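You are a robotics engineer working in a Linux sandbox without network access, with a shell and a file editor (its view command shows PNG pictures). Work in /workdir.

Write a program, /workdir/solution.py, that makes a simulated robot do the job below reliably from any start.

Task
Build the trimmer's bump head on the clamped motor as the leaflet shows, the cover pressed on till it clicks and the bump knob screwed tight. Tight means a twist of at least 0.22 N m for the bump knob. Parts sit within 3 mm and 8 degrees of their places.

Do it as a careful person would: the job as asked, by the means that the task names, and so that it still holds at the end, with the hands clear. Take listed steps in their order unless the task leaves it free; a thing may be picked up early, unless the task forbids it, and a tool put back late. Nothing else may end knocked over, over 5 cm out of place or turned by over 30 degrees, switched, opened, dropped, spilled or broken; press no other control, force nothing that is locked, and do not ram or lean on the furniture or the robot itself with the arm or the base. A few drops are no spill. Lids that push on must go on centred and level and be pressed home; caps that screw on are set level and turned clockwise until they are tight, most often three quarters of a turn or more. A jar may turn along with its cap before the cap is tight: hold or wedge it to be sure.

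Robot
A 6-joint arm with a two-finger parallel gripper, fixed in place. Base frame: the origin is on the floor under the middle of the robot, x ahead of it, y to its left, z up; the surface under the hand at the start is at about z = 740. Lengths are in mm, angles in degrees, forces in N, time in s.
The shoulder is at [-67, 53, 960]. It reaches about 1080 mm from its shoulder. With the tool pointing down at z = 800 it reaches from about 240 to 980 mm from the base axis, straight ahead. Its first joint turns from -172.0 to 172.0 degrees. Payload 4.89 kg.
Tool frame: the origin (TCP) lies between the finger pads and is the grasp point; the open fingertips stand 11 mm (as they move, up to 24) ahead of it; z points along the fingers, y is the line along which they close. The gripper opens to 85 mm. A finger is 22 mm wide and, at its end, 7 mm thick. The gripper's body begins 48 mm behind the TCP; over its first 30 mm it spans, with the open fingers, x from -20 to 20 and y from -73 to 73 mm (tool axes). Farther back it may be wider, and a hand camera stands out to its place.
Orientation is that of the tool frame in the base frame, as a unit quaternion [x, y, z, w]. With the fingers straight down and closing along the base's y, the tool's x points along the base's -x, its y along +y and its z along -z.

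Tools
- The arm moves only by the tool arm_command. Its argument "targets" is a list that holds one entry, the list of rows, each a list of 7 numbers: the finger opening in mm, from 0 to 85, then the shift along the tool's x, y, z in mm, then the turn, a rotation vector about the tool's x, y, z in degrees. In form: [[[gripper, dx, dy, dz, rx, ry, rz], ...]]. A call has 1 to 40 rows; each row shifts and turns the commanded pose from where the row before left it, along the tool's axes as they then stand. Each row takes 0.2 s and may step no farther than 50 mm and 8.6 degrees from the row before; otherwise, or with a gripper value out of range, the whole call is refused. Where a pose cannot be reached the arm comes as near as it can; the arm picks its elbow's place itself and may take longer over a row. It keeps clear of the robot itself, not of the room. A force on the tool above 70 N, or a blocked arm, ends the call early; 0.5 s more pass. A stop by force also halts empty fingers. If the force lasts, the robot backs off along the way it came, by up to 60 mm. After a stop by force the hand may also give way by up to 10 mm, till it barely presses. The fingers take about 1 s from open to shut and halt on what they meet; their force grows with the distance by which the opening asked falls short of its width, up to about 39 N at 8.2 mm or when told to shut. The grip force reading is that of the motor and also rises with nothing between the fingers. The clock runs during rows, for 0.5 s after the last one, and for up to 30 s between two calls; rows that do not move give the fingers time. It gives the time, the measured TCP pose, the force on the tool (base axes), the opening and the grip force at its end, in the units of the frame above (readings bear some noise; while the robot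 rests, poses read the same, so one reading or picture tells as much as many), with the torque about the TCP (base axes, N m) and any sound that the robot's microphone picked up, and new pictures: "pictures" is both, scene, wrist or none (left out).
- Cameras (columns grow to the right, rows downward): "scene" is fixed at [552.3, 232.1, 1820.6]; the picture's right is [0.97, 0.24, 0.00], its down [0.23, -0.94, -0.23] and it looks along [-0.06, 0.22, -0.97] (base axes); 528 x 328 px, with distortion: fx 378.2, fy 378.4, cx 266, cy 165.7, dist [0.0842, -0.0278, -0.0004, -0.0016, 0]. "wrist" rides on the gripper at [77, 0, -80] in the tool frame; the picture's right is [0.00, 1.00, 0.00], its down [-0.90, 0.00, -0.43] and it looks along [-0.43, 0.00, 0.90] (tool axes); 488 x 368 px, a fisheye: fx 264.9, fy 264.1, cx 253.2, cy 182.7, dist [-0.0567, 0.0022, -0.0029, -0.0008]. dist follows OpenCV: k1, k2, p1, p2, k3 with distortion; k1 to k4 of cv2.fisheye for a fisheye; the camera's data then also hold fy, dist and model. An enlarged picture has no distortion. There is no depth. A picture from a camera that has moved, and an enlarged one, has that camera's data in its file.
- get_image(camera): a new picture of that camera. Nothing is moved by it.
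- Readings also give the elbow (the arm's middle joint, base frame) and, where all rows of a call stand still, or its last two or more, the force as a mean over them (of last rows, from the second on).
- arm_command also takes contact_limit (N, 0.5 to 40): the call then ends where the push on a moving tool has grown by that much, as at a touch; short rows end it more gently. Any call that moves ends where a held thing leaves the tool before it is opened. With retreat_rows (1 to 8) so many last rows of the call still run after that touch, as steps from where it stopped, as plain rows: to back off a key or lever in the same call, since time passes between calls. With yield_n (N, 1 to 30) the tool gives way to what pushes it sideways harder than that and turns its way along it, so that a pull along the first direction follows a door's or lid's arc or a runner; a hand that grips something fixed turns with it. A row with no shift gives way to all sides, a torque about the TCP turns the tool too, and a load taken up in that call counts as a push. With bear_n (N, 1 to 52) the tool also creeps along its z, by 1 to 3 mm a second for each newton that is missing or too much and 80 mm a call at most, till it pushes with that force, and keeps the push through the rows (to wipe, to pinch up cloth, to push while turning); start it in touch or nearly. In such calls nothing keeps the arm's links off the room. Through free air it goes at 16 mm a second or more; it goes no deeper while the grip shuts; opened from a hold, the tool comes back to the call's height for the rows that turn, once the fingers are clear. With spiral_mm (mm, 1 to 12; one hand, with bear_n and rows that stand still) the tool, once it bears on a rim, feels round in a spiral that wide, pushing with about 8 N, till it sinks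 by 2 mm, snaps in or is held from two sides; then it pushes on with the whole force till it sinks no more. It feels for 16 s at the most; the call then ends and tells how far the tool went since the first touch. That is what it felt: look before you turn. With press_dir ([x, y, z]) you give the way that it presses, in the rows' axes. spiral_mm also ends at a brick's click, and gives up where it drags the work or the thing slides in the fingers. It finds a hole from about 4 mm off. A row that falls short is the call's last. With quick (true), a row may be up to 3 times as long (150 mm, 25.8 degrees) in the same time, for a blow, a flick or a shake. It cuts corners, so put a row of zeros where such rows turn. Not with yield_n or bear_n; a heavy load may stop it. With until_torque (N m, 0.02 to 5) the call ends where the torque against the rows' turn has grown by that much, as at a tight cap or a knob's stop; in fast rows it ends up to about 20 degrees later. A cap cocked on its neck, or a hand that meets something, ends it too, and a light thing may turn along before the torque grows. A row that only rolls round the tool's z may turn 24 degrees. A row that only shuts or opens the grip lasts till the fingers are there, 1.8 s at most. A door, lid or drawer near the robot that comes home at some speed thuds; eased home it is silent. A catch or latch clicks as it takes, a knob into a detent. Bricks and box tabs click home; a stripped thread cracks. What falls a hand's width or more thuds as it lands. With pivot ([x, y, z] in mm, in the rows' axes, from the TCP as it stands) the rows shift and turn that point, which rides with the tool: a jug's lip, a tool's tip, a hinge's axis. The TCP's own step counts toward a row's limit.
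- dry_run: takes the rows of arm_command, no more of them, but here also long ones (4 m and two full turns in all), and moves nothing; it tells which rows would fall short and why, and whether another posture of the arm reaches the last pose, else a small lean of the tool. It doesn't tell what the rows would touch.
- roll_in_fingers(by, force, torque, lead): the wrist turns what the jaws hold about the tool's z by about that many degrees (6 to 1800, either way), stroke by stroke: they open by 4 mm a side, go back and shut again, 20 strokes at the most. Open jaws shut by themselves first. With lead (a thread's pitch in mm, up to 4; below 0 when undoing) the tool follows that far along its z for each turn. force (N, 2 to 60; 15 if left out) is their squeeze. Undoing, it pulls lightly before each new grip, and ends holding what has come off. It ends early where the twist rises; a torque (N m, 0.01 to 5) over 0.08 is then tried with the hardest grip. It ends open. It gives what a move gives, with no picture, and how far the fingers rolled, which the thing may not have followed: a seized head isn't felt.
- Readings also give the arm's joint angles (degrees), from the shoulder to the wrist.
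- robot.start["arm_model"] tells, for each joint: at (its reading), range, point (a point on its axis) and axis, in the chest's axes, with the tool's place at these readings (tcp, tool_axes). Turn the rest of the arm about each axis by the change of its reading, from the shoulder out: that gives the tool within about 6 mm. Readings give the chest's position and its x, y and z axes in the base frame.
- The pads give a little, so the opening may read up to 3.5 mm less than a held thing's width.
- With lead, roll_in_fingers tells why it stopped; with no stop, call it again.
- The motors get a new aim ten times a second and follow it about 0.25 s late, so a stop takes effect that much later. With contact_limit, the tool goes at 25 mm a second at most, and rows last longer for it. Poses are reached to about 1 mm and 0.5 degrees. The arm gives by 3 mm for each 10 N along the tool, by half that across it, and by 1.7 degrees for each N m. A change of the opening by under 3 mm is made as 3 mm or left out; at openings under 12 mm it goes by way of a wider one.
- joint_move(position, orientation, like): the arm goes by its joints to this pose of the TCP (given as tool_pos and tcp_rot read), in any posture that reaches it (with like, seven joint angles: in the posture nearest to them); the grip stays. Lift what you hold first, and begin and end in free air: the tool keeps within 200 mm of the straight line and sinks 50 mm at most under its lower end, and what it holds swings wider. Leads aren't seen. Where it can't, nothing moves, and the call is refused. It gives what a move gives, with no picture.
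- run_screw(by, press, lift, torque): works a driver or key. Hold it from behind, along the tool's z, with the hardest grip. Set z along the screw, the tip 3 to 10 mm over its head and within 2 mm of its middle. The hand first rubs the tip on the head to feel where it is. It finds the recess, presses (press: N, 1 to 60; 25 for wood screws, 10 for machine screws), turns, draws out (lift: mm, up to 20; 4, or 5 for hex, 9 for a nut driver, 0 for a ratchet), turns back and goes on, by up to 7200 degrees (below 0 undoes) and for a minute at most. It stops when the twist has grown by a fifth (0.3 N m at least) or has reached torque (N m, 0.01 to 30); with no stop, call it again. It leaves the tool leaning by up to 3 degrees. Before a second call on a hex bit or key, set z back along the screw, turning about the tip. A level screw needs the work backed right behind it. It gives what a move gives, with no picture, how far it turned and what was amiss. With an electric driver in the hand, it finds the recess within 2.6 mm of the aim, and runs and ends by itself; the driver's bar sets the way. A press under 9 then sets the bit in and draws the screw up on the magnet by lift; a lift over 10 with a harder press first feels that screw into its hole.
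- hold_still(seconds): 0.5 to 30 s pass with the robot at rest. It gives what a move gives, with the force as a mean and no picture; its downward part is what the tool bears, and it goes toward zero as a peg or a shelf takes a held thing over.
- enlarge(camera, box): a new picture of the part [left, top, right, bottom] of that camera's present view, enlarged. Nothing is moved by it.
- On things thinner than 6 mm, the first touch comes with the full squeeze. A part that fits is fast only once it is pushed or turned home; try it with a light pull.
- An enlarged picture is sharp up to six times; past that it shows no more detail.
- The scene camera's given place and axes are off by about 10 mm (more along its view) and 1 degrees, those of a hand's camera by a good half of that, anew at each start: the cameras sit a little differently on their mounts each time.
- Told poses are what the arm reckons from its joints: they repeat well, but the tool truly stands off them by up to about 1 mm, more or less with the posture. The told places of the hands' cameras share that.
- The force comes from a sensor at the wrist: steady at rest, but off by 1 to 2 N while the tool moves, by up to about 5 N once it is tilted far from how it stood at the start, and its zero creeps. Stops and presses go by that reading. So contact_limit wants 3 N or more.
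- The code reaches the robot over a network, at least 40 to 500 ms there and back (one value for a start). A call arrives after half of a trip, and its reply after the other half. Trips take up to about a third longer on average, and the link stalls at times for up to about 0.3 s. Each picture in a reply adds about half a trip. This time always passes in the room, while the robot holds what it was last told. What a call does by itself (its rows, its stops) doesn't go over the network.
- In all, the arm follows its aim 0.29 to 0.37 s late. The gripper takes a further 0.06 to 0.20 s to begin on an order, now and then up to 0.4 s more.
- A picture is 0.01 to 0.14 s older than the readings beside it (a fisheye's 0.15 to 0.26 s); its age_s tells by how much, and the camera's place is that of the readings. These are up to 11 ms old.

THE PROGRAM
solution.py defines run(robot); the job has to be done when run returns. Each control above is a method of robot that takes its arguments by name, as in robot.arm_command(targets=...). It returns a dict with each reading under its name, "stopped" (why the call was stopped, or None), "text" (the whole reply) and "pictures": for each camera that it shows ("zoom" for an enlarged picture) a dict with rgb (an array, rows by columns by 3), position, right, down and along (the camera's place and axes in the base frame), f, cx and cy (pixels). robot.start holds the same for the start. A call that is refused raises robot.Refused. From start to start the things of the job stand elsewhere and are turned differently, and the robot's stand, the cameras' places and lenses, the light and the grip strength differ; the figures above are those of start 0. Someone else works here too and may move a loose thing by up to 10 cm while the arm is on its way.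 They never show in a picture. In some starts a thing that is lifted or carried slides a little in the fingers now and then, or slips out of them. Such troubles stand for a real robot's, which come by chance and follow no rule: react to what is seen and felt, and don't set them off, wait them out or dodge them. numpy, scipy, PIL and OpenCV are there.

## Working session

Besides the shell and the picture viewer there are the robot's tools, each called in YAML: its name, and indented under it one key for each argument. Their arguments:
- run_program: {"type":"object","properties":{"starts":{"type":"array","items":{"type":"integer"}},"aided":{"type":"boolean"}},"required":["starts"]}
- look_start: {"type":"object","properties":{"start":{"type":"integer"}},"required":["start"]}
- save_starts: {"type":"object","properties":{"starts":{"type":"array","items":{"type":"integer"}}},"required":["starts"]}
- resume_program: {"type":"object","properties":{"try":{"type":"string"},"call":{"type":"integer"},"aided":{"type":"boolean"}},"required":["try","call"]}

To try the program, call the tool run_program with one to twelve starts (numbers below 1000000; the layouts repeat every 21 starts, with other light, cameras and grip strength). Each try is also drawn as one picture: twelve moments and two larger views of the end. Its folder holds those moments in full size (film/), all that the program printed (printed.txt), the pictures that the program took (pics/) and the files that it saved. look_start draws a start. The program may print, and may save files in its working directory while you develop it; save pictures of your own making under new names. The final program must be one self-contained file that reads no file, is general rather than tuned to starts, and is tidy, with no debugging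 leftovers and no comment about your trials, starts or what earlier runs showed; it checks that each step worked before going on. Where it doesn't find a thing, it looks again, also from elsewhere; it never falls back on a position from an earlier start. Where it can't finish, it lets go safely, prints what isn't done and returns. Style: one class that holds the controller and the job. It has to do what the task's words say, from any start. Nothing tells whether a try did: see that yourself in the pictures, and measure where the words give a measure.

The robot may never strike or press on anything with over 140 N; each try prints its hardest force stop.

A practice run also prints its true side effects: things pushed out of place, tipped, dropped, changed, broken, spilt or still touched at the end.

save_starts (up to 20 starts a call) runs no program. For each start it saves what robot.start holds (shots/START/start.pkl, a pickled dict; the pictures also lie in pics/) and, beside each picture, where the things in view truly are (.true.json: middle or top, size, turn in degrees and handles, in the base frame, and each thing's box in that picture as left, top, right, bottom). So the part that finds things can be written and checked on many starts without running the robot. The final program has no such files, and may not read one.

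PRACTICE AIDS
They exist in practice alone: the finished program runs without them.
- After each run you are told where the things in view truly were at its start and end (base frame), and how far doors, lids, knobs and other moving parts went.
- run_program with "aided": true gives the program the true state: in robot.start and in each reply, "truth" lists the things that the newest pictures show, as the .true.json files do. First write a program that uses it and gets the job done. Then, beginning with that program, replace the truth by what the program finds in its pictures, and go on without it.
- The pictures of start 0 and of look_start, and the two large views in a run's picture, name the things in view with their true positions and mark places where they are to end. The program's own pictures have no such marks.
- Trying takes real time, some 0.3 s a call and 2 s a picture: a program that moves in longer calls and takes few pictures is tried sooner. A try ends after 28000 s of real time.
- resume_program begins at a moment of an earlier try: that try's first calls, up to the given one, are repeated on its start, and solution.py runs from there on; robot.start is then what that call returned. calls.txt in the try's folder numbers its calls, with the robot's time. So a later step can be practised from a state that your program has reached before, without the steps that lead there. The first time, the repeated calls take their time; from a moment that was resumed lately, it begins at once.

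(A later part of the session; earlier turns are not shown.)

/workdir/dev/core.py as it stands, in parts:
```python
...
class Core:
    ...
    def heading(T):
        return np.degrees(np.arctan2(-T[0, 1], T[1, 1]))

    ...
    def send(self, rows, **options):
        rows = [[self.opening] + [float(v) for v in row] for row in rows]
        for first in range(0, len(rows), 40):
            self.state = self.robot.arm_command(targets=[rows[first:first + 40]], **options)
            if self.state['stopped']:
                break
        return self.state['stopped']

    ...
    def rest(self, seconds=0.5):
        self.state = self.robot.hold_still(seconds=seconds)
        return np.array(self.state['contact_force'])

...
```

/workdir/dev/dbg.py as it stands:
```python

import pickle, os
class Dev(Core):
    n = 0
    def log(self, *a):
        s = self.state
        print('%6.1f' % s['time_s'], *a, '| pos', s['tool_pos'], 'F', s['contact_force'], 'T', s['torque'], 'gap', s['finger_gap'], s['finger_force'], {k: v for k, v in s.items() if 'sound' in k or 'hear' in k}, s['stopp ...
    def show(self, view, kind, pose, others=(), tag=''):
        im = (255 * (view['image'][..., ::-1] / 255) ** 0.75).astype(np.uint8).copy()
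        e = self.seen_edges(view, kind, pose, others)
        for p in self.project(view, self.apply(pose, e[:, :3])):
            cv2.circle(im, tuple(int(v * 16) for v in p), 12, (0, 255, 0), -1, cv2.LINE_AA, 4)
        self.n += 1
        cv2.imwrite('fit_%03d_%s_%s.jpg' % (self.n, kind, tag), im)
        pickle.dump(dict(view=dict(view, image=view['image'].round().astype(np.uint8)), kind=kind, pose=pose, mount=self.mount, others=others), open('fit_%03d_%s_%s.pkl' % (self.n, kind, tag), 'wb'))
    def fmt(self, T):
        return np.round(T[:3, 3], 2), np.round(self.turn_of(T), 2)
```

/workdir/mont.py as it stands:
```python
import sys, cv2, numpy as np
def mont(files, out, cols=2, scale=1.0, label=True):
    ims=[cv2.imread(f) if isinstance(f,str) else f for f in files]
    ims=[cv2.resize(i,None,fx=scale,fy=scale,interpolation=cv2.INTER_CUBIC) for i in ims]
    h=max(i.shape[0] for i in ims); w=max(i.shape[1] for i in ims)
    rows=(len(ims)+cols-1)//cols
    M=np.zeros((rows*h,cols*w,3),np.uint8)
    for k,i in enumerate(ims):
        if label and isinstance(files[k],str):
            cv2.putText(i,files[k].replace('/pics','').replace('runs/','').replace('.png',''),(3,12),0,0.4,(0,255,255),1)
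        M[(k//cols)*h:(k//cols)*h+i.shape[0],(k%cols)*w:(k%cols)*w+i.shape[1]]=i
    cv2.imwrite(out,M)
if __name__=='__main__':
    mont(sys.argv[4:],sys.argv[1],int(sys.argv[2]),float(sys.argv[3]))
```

resume_program:
  try: "006_start0"
  call: 77
  aided: true

```text
start 0: the program ran to its end; ended at 367 s after 150 calls; force stops 0; side effects: trimmer knob is still touched; picture: runs/007_start0/film.png
truly, at the start (base frame, mm): spool housing middle [518.0, 340.0, 758.0], turned 101.0 degrees; line eyelet middle [601.0, 570.0, 748.0], turned -22.0 degrees; line eyelet middle [600.0, 731.0, 748.0], turned -60.0 degrees; coil spring middle [512.0, 564.0, 751.0], turned -55.0 degrees; thrust collar middle [557.0, 581.0, 744.0], turned 113.0 degrees; wound spool middle [889.0, 241.0, 763.0], turned 128.0 degrees; housing cover middle [468.0, 658.0, 749.0], turned -74.0 degrees; bump knob middle [718.0, 309.0, 753.0], turned 120.0 degrees
truly, at the end (base frame, mm): wound spool middle [654.0, 442.0, 818.0], turned 133.0 degrees; housing cover middle [655.0, 442.0, 830.0], turned -68.0 degrees; bump knob middle [654.0, 442.0, 861.0], turned 125.0 degrees; leaflet middle [800.0, 733.0, 873.0], turned -45.0 degrees
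6, 0.01] gap 49.6 37.3 {} 
[] 
 321.7 push (array([ 0.15,  0.92, 81.67]), array([  0.46,   0.05, -23.24])) | pos [654.8, 442.5, 852.3] F [0.5, -0.2, 11.9] T [-0.01, 0.05, 0.01] gap 49.6 37.2 {} 
[] 
 323.4 push (array([ 0.33,  0.98, 81.66]), array([  0.33,  -0.04, -23.24])) | pos [655.0, 442.5, 852.3] F [-2.7, -1.6, 16.2] T [-0.02, 0.08, 0.01] gap 49.6 37.8 {} 
[] 
 325.2 push (array([ 0.32,  0.98, 81.57]), array([  0.58,   0.03, -23.24])) | pos [654.9, 442.4, 852.2] F [-0.8, -1.0, 17.8] T [-0.02, 0.05, 0.01] gap 49.6 38.2 {} 
[] 
 326.9 push (array([ 0.34,  1.04, 81.47]), array([ 6.900e-01,  1.000e-02, -2.324e+01])) | pos [654.9, 442.4, 852.1] F [-1.4, -1.3, 21.7] T [-0.01, 0.08, 0.01] gap 49.6 37.5 {} 
[] 
 328.7 push (array([ 0.31,  0.46, 79.97]), array([  0.55,  -0.08, -23.13])) | pos [654.5, 442.1, 850.6] F [-2.9, -2.2, 21.2] T [-0.06, 0.04, 0.08] gap 49.6 37.7 {'heard': 'snap'} 
['heard: snap'] ['stopped', 'text', 'time_s', 'tool_pos', 'tcp_rot', 'contact_force', 'torque', 'finger_gap', 'finger_force', 'joint angles', 'elbow', "joints allow a turn about the tool's z of", 'chest position', 'chest axes', 'heard', 'truth', 'pictures']
 330.6 unload | pos [654.6, 442.1, 850.6] F [-1.9, -0.7, 10.2] T [-0.01, -0.02, 0.03] gap 49.6 36.9 {} 
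 332.5 open | pos [654.5, 442.1, 850.5] F [-0.1, 0.0, 0.3] T [0.0, 0.0, 0.01] gap 56.8 0.0 {} 
 334.9 up | pos [654.8, 442.5, 906.4] F [-0.3, 0.2, -0.2] T [-0.04, -0.04, -0.02] gap 56.8 0.0 {} 
[{'name': 'housing cover', 'centre': [655.0, 442.0, 830.0], 'size': [104.0, 104.0, 19.0], 'yaw': -68.0, 'tilt': 0, 'foot_top_z': [820.0, 839.0]}]
knob at (array([718.83, 309.84, 739.6 ]), array([  0.,   0., 120.])) 0.7634408602150538
 349.6 down | pos [719.0, 309.8, 765.3] F [0.3, 0.0, 0.4] T [-0.01, 0.05, 0.02] gap 57.5 0.0 {} 
 351.8 shut | pos [718.9, 309.9, 765.5] F [-0.2, -0.8, 0.3] T [0.07, -0.04, 0.0] gap 46.8 38.2 {} 
 353.6 lift | pos [719.1, 310.0, 795.7] F [-0.4, 0.5, -0.4] T [-0.08, -0.05, -0.02] gap 46.8 38.4 {} 
knob in hand moved (array([ 0.19,  0.21, -0.29]), array([ 0.15, -0.03,  0.  ])) 0.7311827956989247
 362.6 over | pos [655.1, 442.0, 889.0] F [0.1, 0.1, -0.3] T [-0.04, 0.03, 0.0] gap 46.8 38.1 {} 
 366.1 lowered (array([ -0.28,   0.15, 108.41]), array([  0.3 ,  -0.21, 169.78])) | pos [654.9, 442.4, 874.2] F [0.0, 1.1, 0.7] T [-0.07, 0.02, 0.03] gap 46.8 38.6 {} stopped in row 11: the force on the tool changed by as much as was asked; the commanded pose now lies on the row's line, as far along as the tool got
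```

```bash
cd /workdir; cat runs/007*/printed.txt | cut -c1-230 | head -48; python3 mont.py v/a.png 5 0.78 runs/007*/fit*.jpg; f=(runs/007*/pics/*zoom.png); python3 mont.py v/b.png 5 0.78 ${f[3]} ${f[4]} ${f[8]} ${f[9]} ${f[13]} ${f[14]} ${f[18]} ${f[19]} ${f[23]}
```

```text
spring at (array([512.14, 564.22, 739.6 ]), array([  0.,   0., -55.])) 0.616
 147.7 down | pos [512.2, 564.4, 772.0] F [-0.5, -0.2, 0.3] T [0.03, -0.07, 0.01] gap 31.6 0.1 {} 
 149.3 shut | pos [512.2, 564.4, 772.0] F [-0.6, 0.0, 0.0] T [-0.01, -0.08, 0.01] gap 19.6 38.5 {} 
 151.1 lift | pos [512.0, 564.3, 801.8] F [0.3, 0.1, 0.2] T [-0.03, 0.06, -0.01] gap 19.6 38.3 {} 
spring in hand moved (array([-0.07,  0.63, -0.24]), array([ 0.55, -0.07, -0.  ])) 0.568
 163.8 over | pos [655.0, 441.7, 894.2] F [0.1, 0.4, 0.5] T [-0.09, 0.03, 0.0] gap 19.6 38.7 {} 
 172.4 lowered (array([ 0.82,  0.87, 58.76]), array([ 0.65, -0.51, -4.6 ])) | pos [655.3, 442.1, 831.0] F [0.5, 0.3, 1.3] T [-0.02, 0.06, 0.01] gap 19.2 38.9 {} stopped in row 36: the force on the tool changed by as much as was as
 175.3 push (array([ 0.87,  0.74, 58.76]), array([ 0.54, -0.47, -4.6 ])) | pos [655.3, 442.0, 831.0] F [-0.8, -0.4, 7.0] T [-0.05, 0.11, 0.02] gap 19.2 38.9 {} 
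 177.1 open | pos [655.3, 442.0, 830.9] F [0.3, 0.4, 0.1] T [-0.07, 0.04, 0.01] gap 27.6 0.1 {} 
 179.5 up | pos [656.1, 442.1, 887.9] F [-0.5, -0.1, 0.4] T [0.0, -0.07, -0.01] gap 27.6 0.1 {} 
[{'name': 'coil spring', 'centre': [655.0, 442.0, 810.0], 'size': [19.0, 20.0, 22.0], 'yaw': -46.0, 'tilt': 0, 'foot_top_z': [799.0, 821.0]}]
collar at (array([557.7 , 581.62, 739.6 ]), array([  0.,   0., 113.])) 0.9658119658119658
 201.9 down | pos [557.2, 581.7, 765.4] F [-0.4, 0.3, 0.6] T [-0.05, -0.06, 0.01] gap 36.4 0.0 {} 
 203.7 shut | pos [557.2, 581.6, 765.4] F [0.0, 0.3, 1.0] T [-0.07, -0.02, 0.0] gap 23.9 39.3 {} 
 205.5 lift | pos [557.4, 581.7, 795.3] F [-0.3, -0.2, -0.5] T [0.01, -0.02, 0.0] gap 23.9 38.6 {} 
collar in hand moved (array([0.22, 0.74, 0.08]), array([-0.07,  0.02, -0.  ])) 0.9391304347826087
 213.4 over | pos [654.8, 442.1, 887.5] F [0.1, -0.1, 0.2] T [0.0, 0.03, 0.0] gap 23.9 38.3 {} 
 219.7 lowered (array([4.800e-01, 5.000e-02, 8.118e+01]), array([ -0.63,   0.21, 163.4 ])) | pos [655.3, 442.2, 846.5] F [-0.3, -0.1, 1.6] T [0.0, -0.04, 0.02] gap 23.9 38.6 {} stopped in row 25: the force on the tool changed by a
 222.5 push (array([ 0.45,  0.12, 81.08]), array([-5.100e-01,  1.000e-02,  1.634e+02])) | pos [655.3, 442.2, 846.4] F [-1.8, -0.9, 6.9] T [0.04, -0.03, 0.02] gap 23.9 38.9 {} 
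 224.3 open | pos [655.3, 442.2, 846.5] F [-0.2, -0.2, 0.5] T [0.0, -0.02, 0.02] gap 31.6 0.0 {} 
 226.7 up | pos [655.0, 442.1, 903.5] F [-0.5, -0.6, -0.3] T [0.09, -0.07, 0.0] gap 31.6 0.1 {} 
[{'name': 'thrust collar', 'centre': [655.0, 442.0, 825.0], 'size': [23.0, 23.0, 8.0], 'yaw': 118.0, 'tilt': 0, 'foot_top_z': [821.0, 829.0]}]
spool at (array([890.21, 240.98, 739.6 ]), array([  0.,   0., 128.])) 0.7619047619047619
 248.2 down | pos [890.3, 241.6, 789.8] F [0.3, -0.1, 0.4] T [0.02, 0.03, 0.01] gap 51.7 0.0 {} 
 250.5 shut | pos [890.3, 241.7, 790.1] F [-0.2, -0.2, 0.4] T [0.01, -0.06, 0.02] gap 36.8 37.9 {} 
 252.2 lift | pos [890.2, 241.6, 819.9] F [0.4, -0.8, -0.3] T [0.09, 0.05, -0.01] gap 36.8 37.4 {} 
spool in hand moved (array([ 0.15, -0.3 , -0.06]), array([-0.37, -0.04, -0.  ])) 0.6733333333333333
 258.1 over | pos [654.8, 442.6, 912.0] F [0.4, -0.5, -0.7] T [0.05, 0.05, -0.01] gap 36.8 37.2 {} 
 266.8 lowered (array([ 0.07, -0.21, 54.84]), array([ 1.60e-01, -2.40e-01,  1.78e+02])) | pos [654.7, 442.5, 845.0] F [-0.7, -0.1, 3.6] T [0.0, -0.03, 0.01] gap 36.8 38.1 {} 
 269.6 push (array([1.100e-01, 3.000e-02, 5.484e+01]), array([ 9.00e-02, -4.10e-01,  1.78e+02])) | pos [654.8, 442.6, 845.0] F [-1.9, -1.2, 8.6] T [0.03, 0.0, 0.0] gap 36.8 37.4 {} 
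 271.5 open | pos [654.8, 442.6, 845.1] F [-0.2, -0.2, 0.5] T [0.02, -0.03, 0.01] gap 46.1 0.0 {} 
 273.9 up | pos [654.7, 442.6, 900.9] F [0.0, -0.1, -0.5] T [0.01, 0.01, -0.03] gap 46.1 0.0 {} 
[{'name': 'spool housing', 'centre': [654.0, 442.0, 808.0], 'size': [94.0, 96.0, 36.0], 'yaw': -45.0, 'tilt': 0, 'foot_top_z': [790.0, 826.0]}, {'name': 'wound spool', 'centre': [654.0, 442.0, 818.0], 'size': [73.0, 73.0, 46.0], '
cover at (array([468.66, 658.02, 739.6 ]), array([  0.,   0., -74.])) 0.8888888888888888
 296.4 down | pos [468.4, 658.1, 770.8] F [0.2, 0.9, 0.8] T [-0.15, 0.02, 0.01] gap 63.1 0.0 {} 
 298.6 shut | pos [468.4, 658.0, 771.0] F [0.0, 1.0, 0.9] T [-0.17, -0.01, 0.0] gap 50.0 37.1 {} 
 300.3 lift | pos [468.2, 657.9, 800.1] F [-0.5, 0.6, -0.6] T [-0.09, -0.06, 0.0] gap 50.0 37.9 {} 
cover in hand moved (array([0.09, 0.26, 0.36]), array([ 0.1 , -0.09, -0.  ])) 0.9222797927461139
 307.7 over | pos [654.0, 442.1, 893.6] F [-0.1, 0.1, -0.7] T [-0.03, -0.01, 0.0] gap 50.0 37.0 {} 
 313.9 lowered (array([5.000e-02, 4.200e-01, 8.186e+01]), array([  0.33,  -0.04, -23.24])) | pos [654.4, 442.3, 852.5] F [0.1, 0.1, 0.8] T [-0.01, -0.01, 0.01] gap 49.6 37.5 {} stopped in row 25: the force on the tool changed by a
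 316.1 push (array([5.000e-02, 4.200e-01, 8.176e+01]), array([  0.33,  -0.04, -23.24])) | pos [654.4, 442.3, 852.4] F [-0.6, -0.5, 4.6] T [0.01, 0.02, 0.0] gap 49.6 37.7 {} 
[] 
 318.0 push (array([ 0.19,  0.56, 81.76]), array([  0.33,  -0.04, -23.24])) | pos [654.6, 442.3, 852.4] F [-0.6, -0.3, 6.3] T [-0.03, 0.06, 0.01] gap 49.6 37.3 {} 
[] 
 319.8 push (array([ 0.26,  0.77, 81.76]), array([  0.33,  -0.04, -23.24])) | pos [654.8, 442.4, 852.4] F [-1.6, -0.7, 10.3] T [-0.04, 0.06, 0.01] gap 49.6 37.3 {} 
[] 
 321.7 push (array([ 0.15,  0.92, 81.67]), array([  0.46,   0.05, -23.24])) | pos [654.8, 442.5, 852.3] F [0.5, -0.2, 11.9] T [-0.01, 0.05, 0.01] gap 49.6 37.2 {} 
[] 
```

View /workdir/v/a.png

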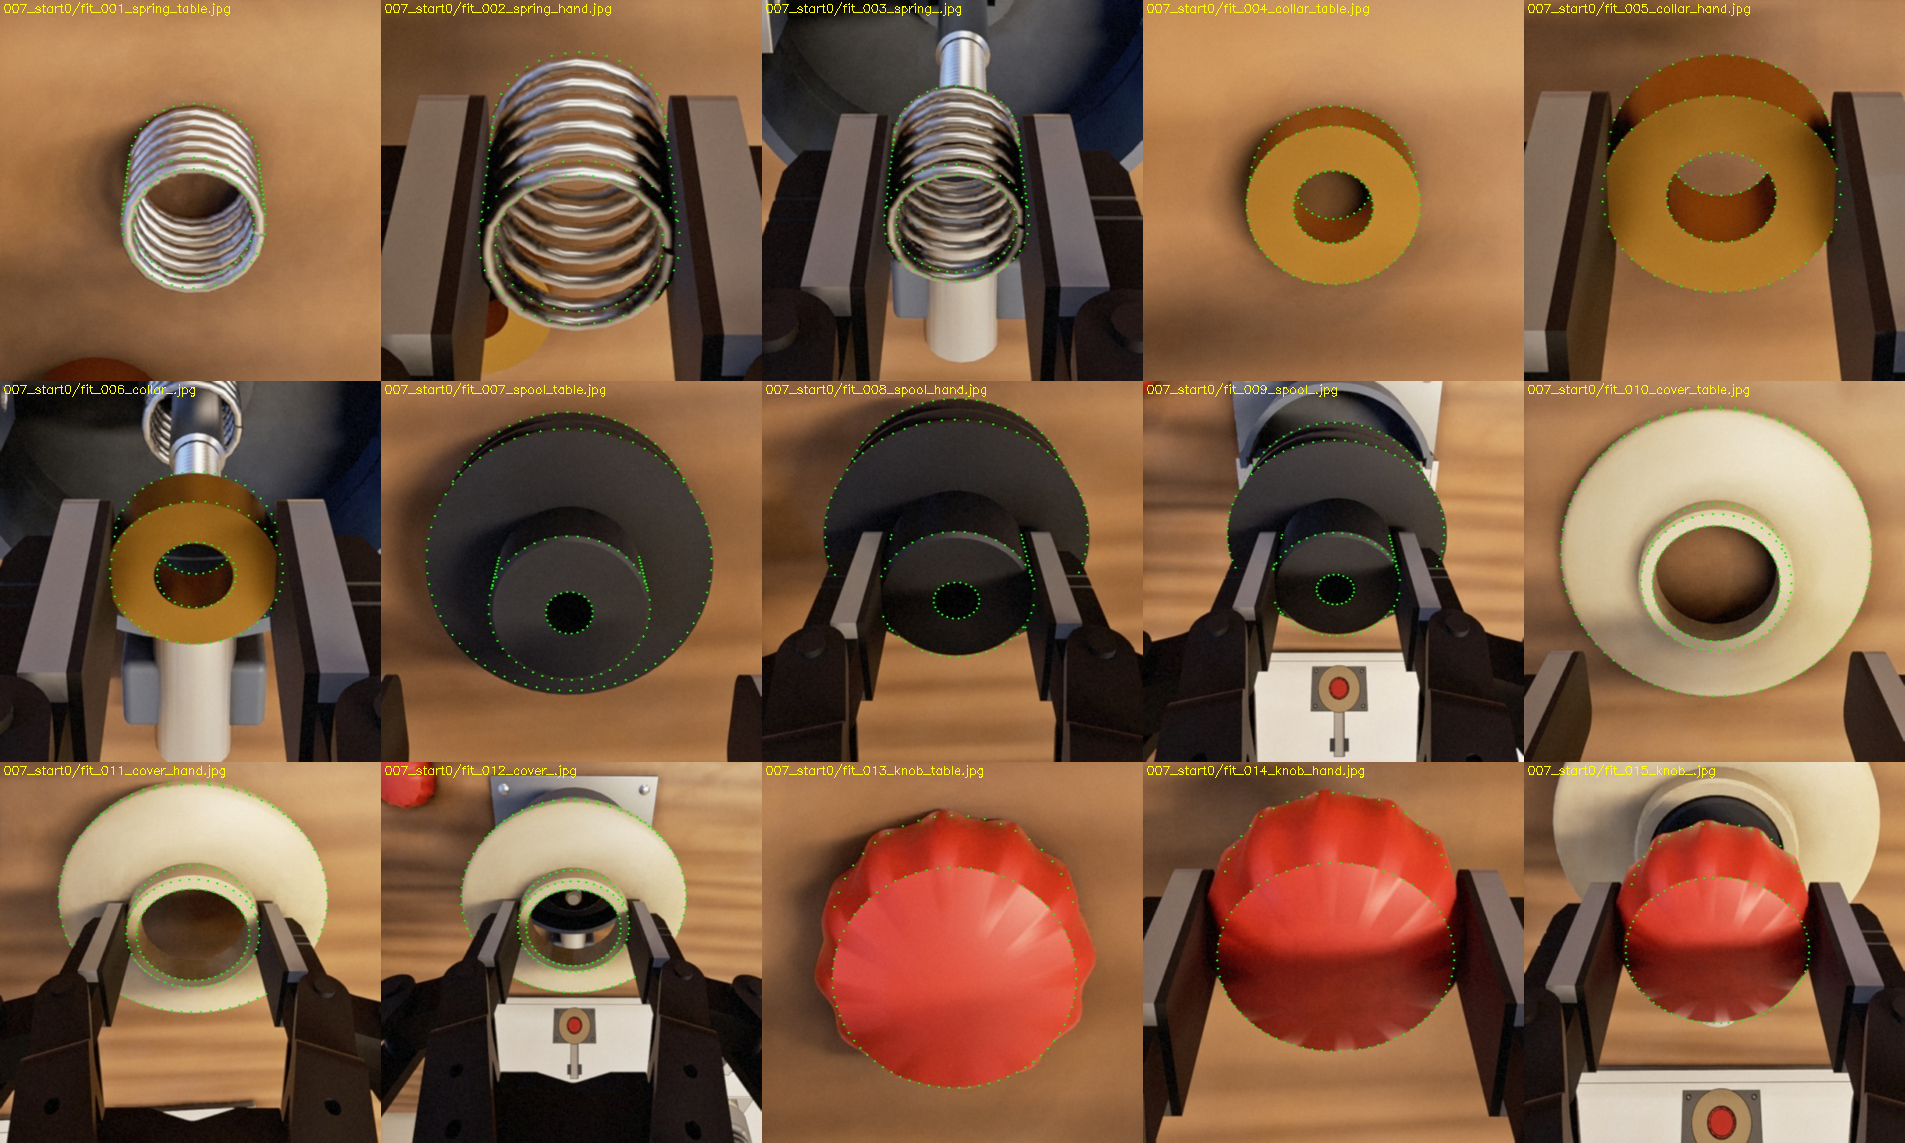

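View /workdir/v/b.png

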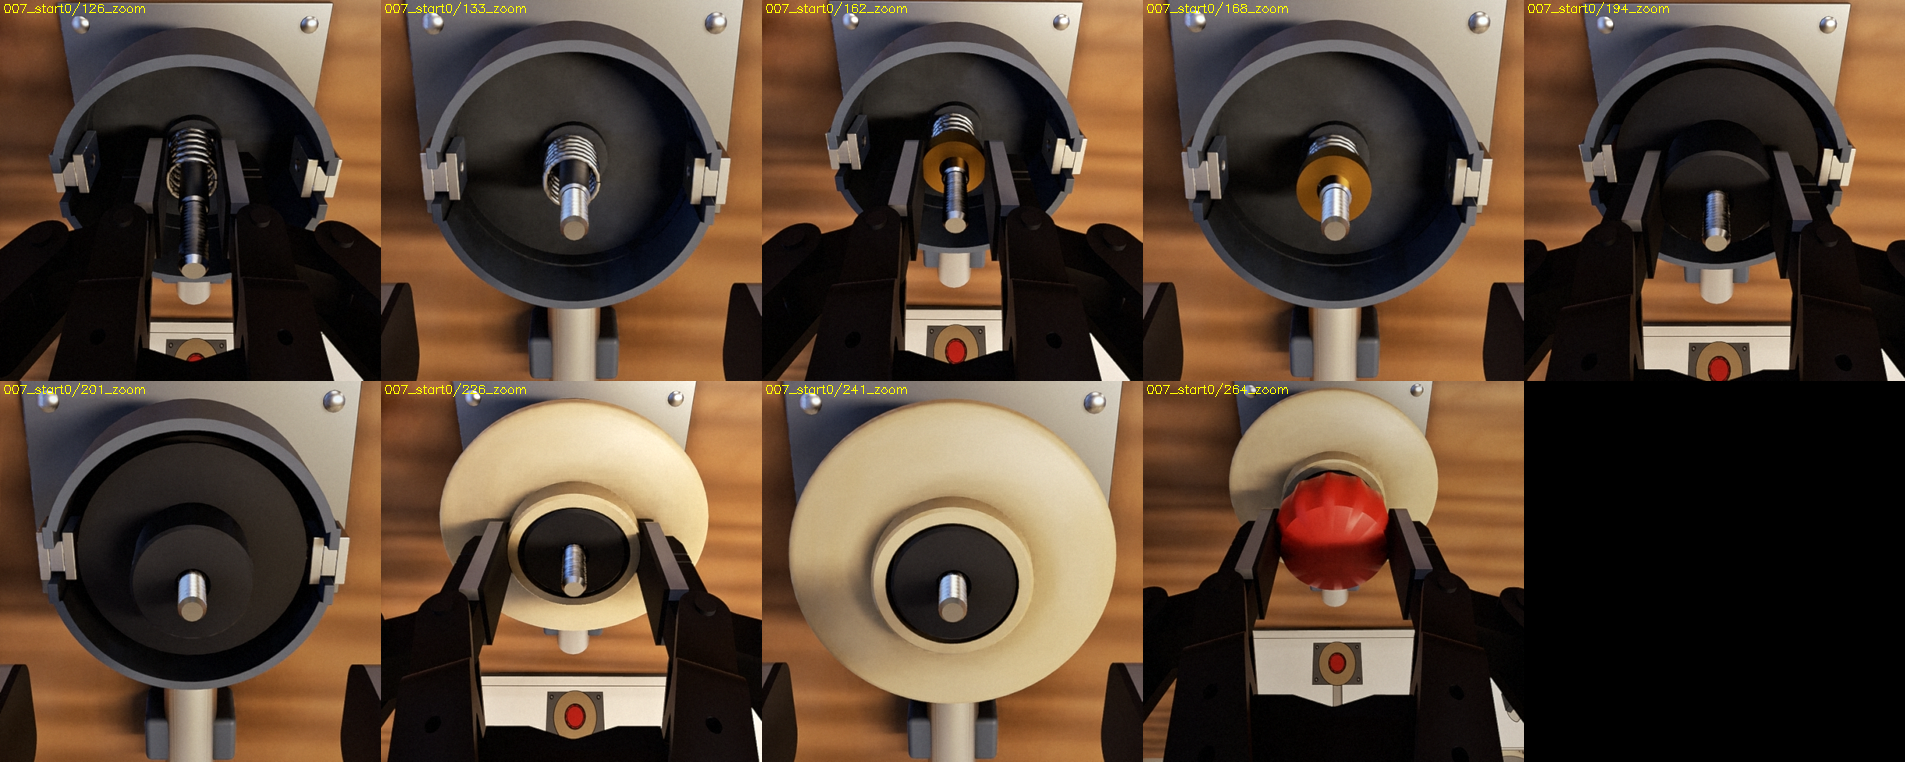

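```bash
cd /workdir; tail -3 runs/007*/calls.txt; cat > dev/e6.py <<'EOF'

def run(robot):
    b = Dev(robot)
    F = b.frame
    b.mount = F((0.12, 4.3, 1.13), (0.442, -0.149, 0.251))
    st = pickle.load(open('/workdir/runs/006_start0/state.pkl', 'rb')); b.lens = st['lens']; b.fisheye = st['fisheye']; b.opening = 0.
    b.rest(); b.log('rest')
    def extra():
        print([l for l in b.state['text'].split('\n') if not l.startswith(('time', 'tool', 'tcp', 'contact', 'torque', 'finger', 'joint ang', 'elbow', 'chest'))])
    b.send([[0]*6]*4, bear_n=5); b.log('bear'); extra()
    for i in range(5):
        b.send([[0, 0, 0, 0, 0, 10]] * 3, bear_n=5, until_torque=0.3); b.log('turn', round(b.heading(b.tool))); extra()
    for i in range(4):
        b.state = robot.roll_in_fingers(by=720, force=20, torque=0.3, lead=1.25); b.log('roll', round(b.heading(b.tool))); extra()
        print([t for t in robot.get_image(camera='wrist')['truth'] if 'knob' in t['name']])
        if b.state['stopped']: break
EOF
cat dev/core.py dev/dbg.py dev/e6.py > solution.py
```

```text
225 363.0 s enlarge
226 366.1 s arm_command
227 366.4 s enlarge
```

resume_program:
  try: "007_start0"
  call: 227
  aided: true

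```text
start 0: the program ran to its end; ended at 552 s after 13 calls; force stops 0; side effects: none; picture: runs/008_start0/film.png
truly, at the start (base frame, mm): spool housing middle [518.0, 340.0, 758.0], turned 101.0 degrees; line eyelet middle [601.0, 570.0, 748.0], turned -22.0 degrees; line eyelet middle [600.0, 731.0, 748.0], turned -60.0 degrees; coil spring middle [512.0, 564.0, 751.0], turned -55.0 degrees; thrust collar middle [557.0, 581.0, 744.0], turned 113.0 degrees; wound spool middle [889.0, 241.0, 763.0], turned 128.0 degrees; housing cover middle [468.0, 658.0, 749.0], turned -74.0 degrees; bump knob middle [718.0, 309.0, 753.0], turned 120.0 degrees
truly, at the end (base frame, mm): wound spool middle [654.0, 442.0, 818.0], turned 133.0 degrees; housing cover middle [655.0, 442.0, 830.0], turned -68.0 degrees; bump knob middle [654.0, 442.0, 853.0], turned 118.0 degrees; leaflet middle [800.0, 733.0, 873.0], turned -45.0 degrees
 367.9 rest | pos [654.7, 442.6, 874.2] F [0.1, 0.8, 0.3] T [-0.08, 0.03, 0.01] gap 46.8 38.1 {} 
 369.7 bear | pos [654.7, 442.6, 874.2] F [-1.2, 3.5, 4.3] T [-0.18, 0.05, -0.01] gap 46.8 38.7 {} 
['mean force: [-0.81, 2.89, 3.59]', "joints allow a turn about the tool's z of: [190.0, -150.0]"]
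 371.2 turn 15 | pos [654.8, 442.3, 874.1] F [-1.3, -0.8, 5.7] T [0.02, 0.09, 0.04] gap 46.8 38.7 {} 
["joints allow a turn about the tool's z of: [160.0, -180.0]"]
 372.8 turn -15 | pos [654.8, 441.8, 874.1] F [-1.0, -0.5, 4.3] T [0.06, 0.07, 0.05] gap 46.8 38.4 {} 
["joints allow a turn about the tool's z of: [130.0, -210.0]"]
 374.4 turn -45 | pos [654.6, 441.5, 874.0] F [-0.7, 0.2, 5.2] T [-0.06, 0.11, 0.03] gap 46.8 38.3 {} 
["joints allow a turn about the tool's z of: [100.0, -240.0]"]
 376.0 turn -75 | pos [654.4, 441.3, 873.9] F [-4.3, -2.2, 4.7] T [-0.22, 0.11, 0.04] gap 46.8 38.6 {} 
["joints allow a turn about the tool's z of: [70.0, -270.0]"]
 377.5 turn -105 | pos [654.0, 441.5, 873.5] F [-3.4, -0.6, 3.6] T [-0.11, 0.24, 0.03] gap 46.8 38.3 {} 
["joints allow a turn about the tool's z of: [40.0, -300.0]"]
 432.1 roll -104 | pos [654.4, 442.3, 872.1] F [-0.2, 0.1, 0.0] T [-0.03, -0.02, -0.01] gap 69.6 0.1 {} 
['mean force: [-0.26, 0.07, -0.19]', 'strokes: 5']
[{'name': 'bump knob', 'centre': [654.0, 442.0, 858.0], 'size': [45.0, 45.0, 25.0], 'yaw': -23.0, 'tilt': 0, 'foot_top_z': [845.0, 870.0]}]
 489.5 roll -104 | pos [654.2, 441.9, 870.7] F [-0.5, 0.4, 0.4] T [-0.07, -0.07, 0.0] gap 69.6 0.1 {} 
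['mean force: [-0.3, 0.42, 0.49]', 'strokes: 5']
[{'name': 'bump knob', 'centre': [654.0, 442.0, 855.0], 'size': [45.0, 45.0, 25.0], 'yaw': -22.0, 'tilt': 0, 'foot_top_z': [843.0, 868.0]}]
 551.5 roll 28 | pos [654.2, 442.4, 869.8] F [0.3, 0.6, -0.2] T [-0.09, 0.06, -0.01] gap 68.5 0.1 {} the twist at the wrist rose to the torque asked for
['mean force: [0.4, 0.26, -0.26]', 'strokes: 6', 'stopped: the twist at the wrist rose to the torque asked for']
[{'name': 'bump knob', 'centre': [654.0, 442.0, 853.0], 'size': [45.0, 45.0, 25.0], 'yaw': 118.0, 'tilt': 0, 'foot_top_z': [841.0, 866.0]}]
```

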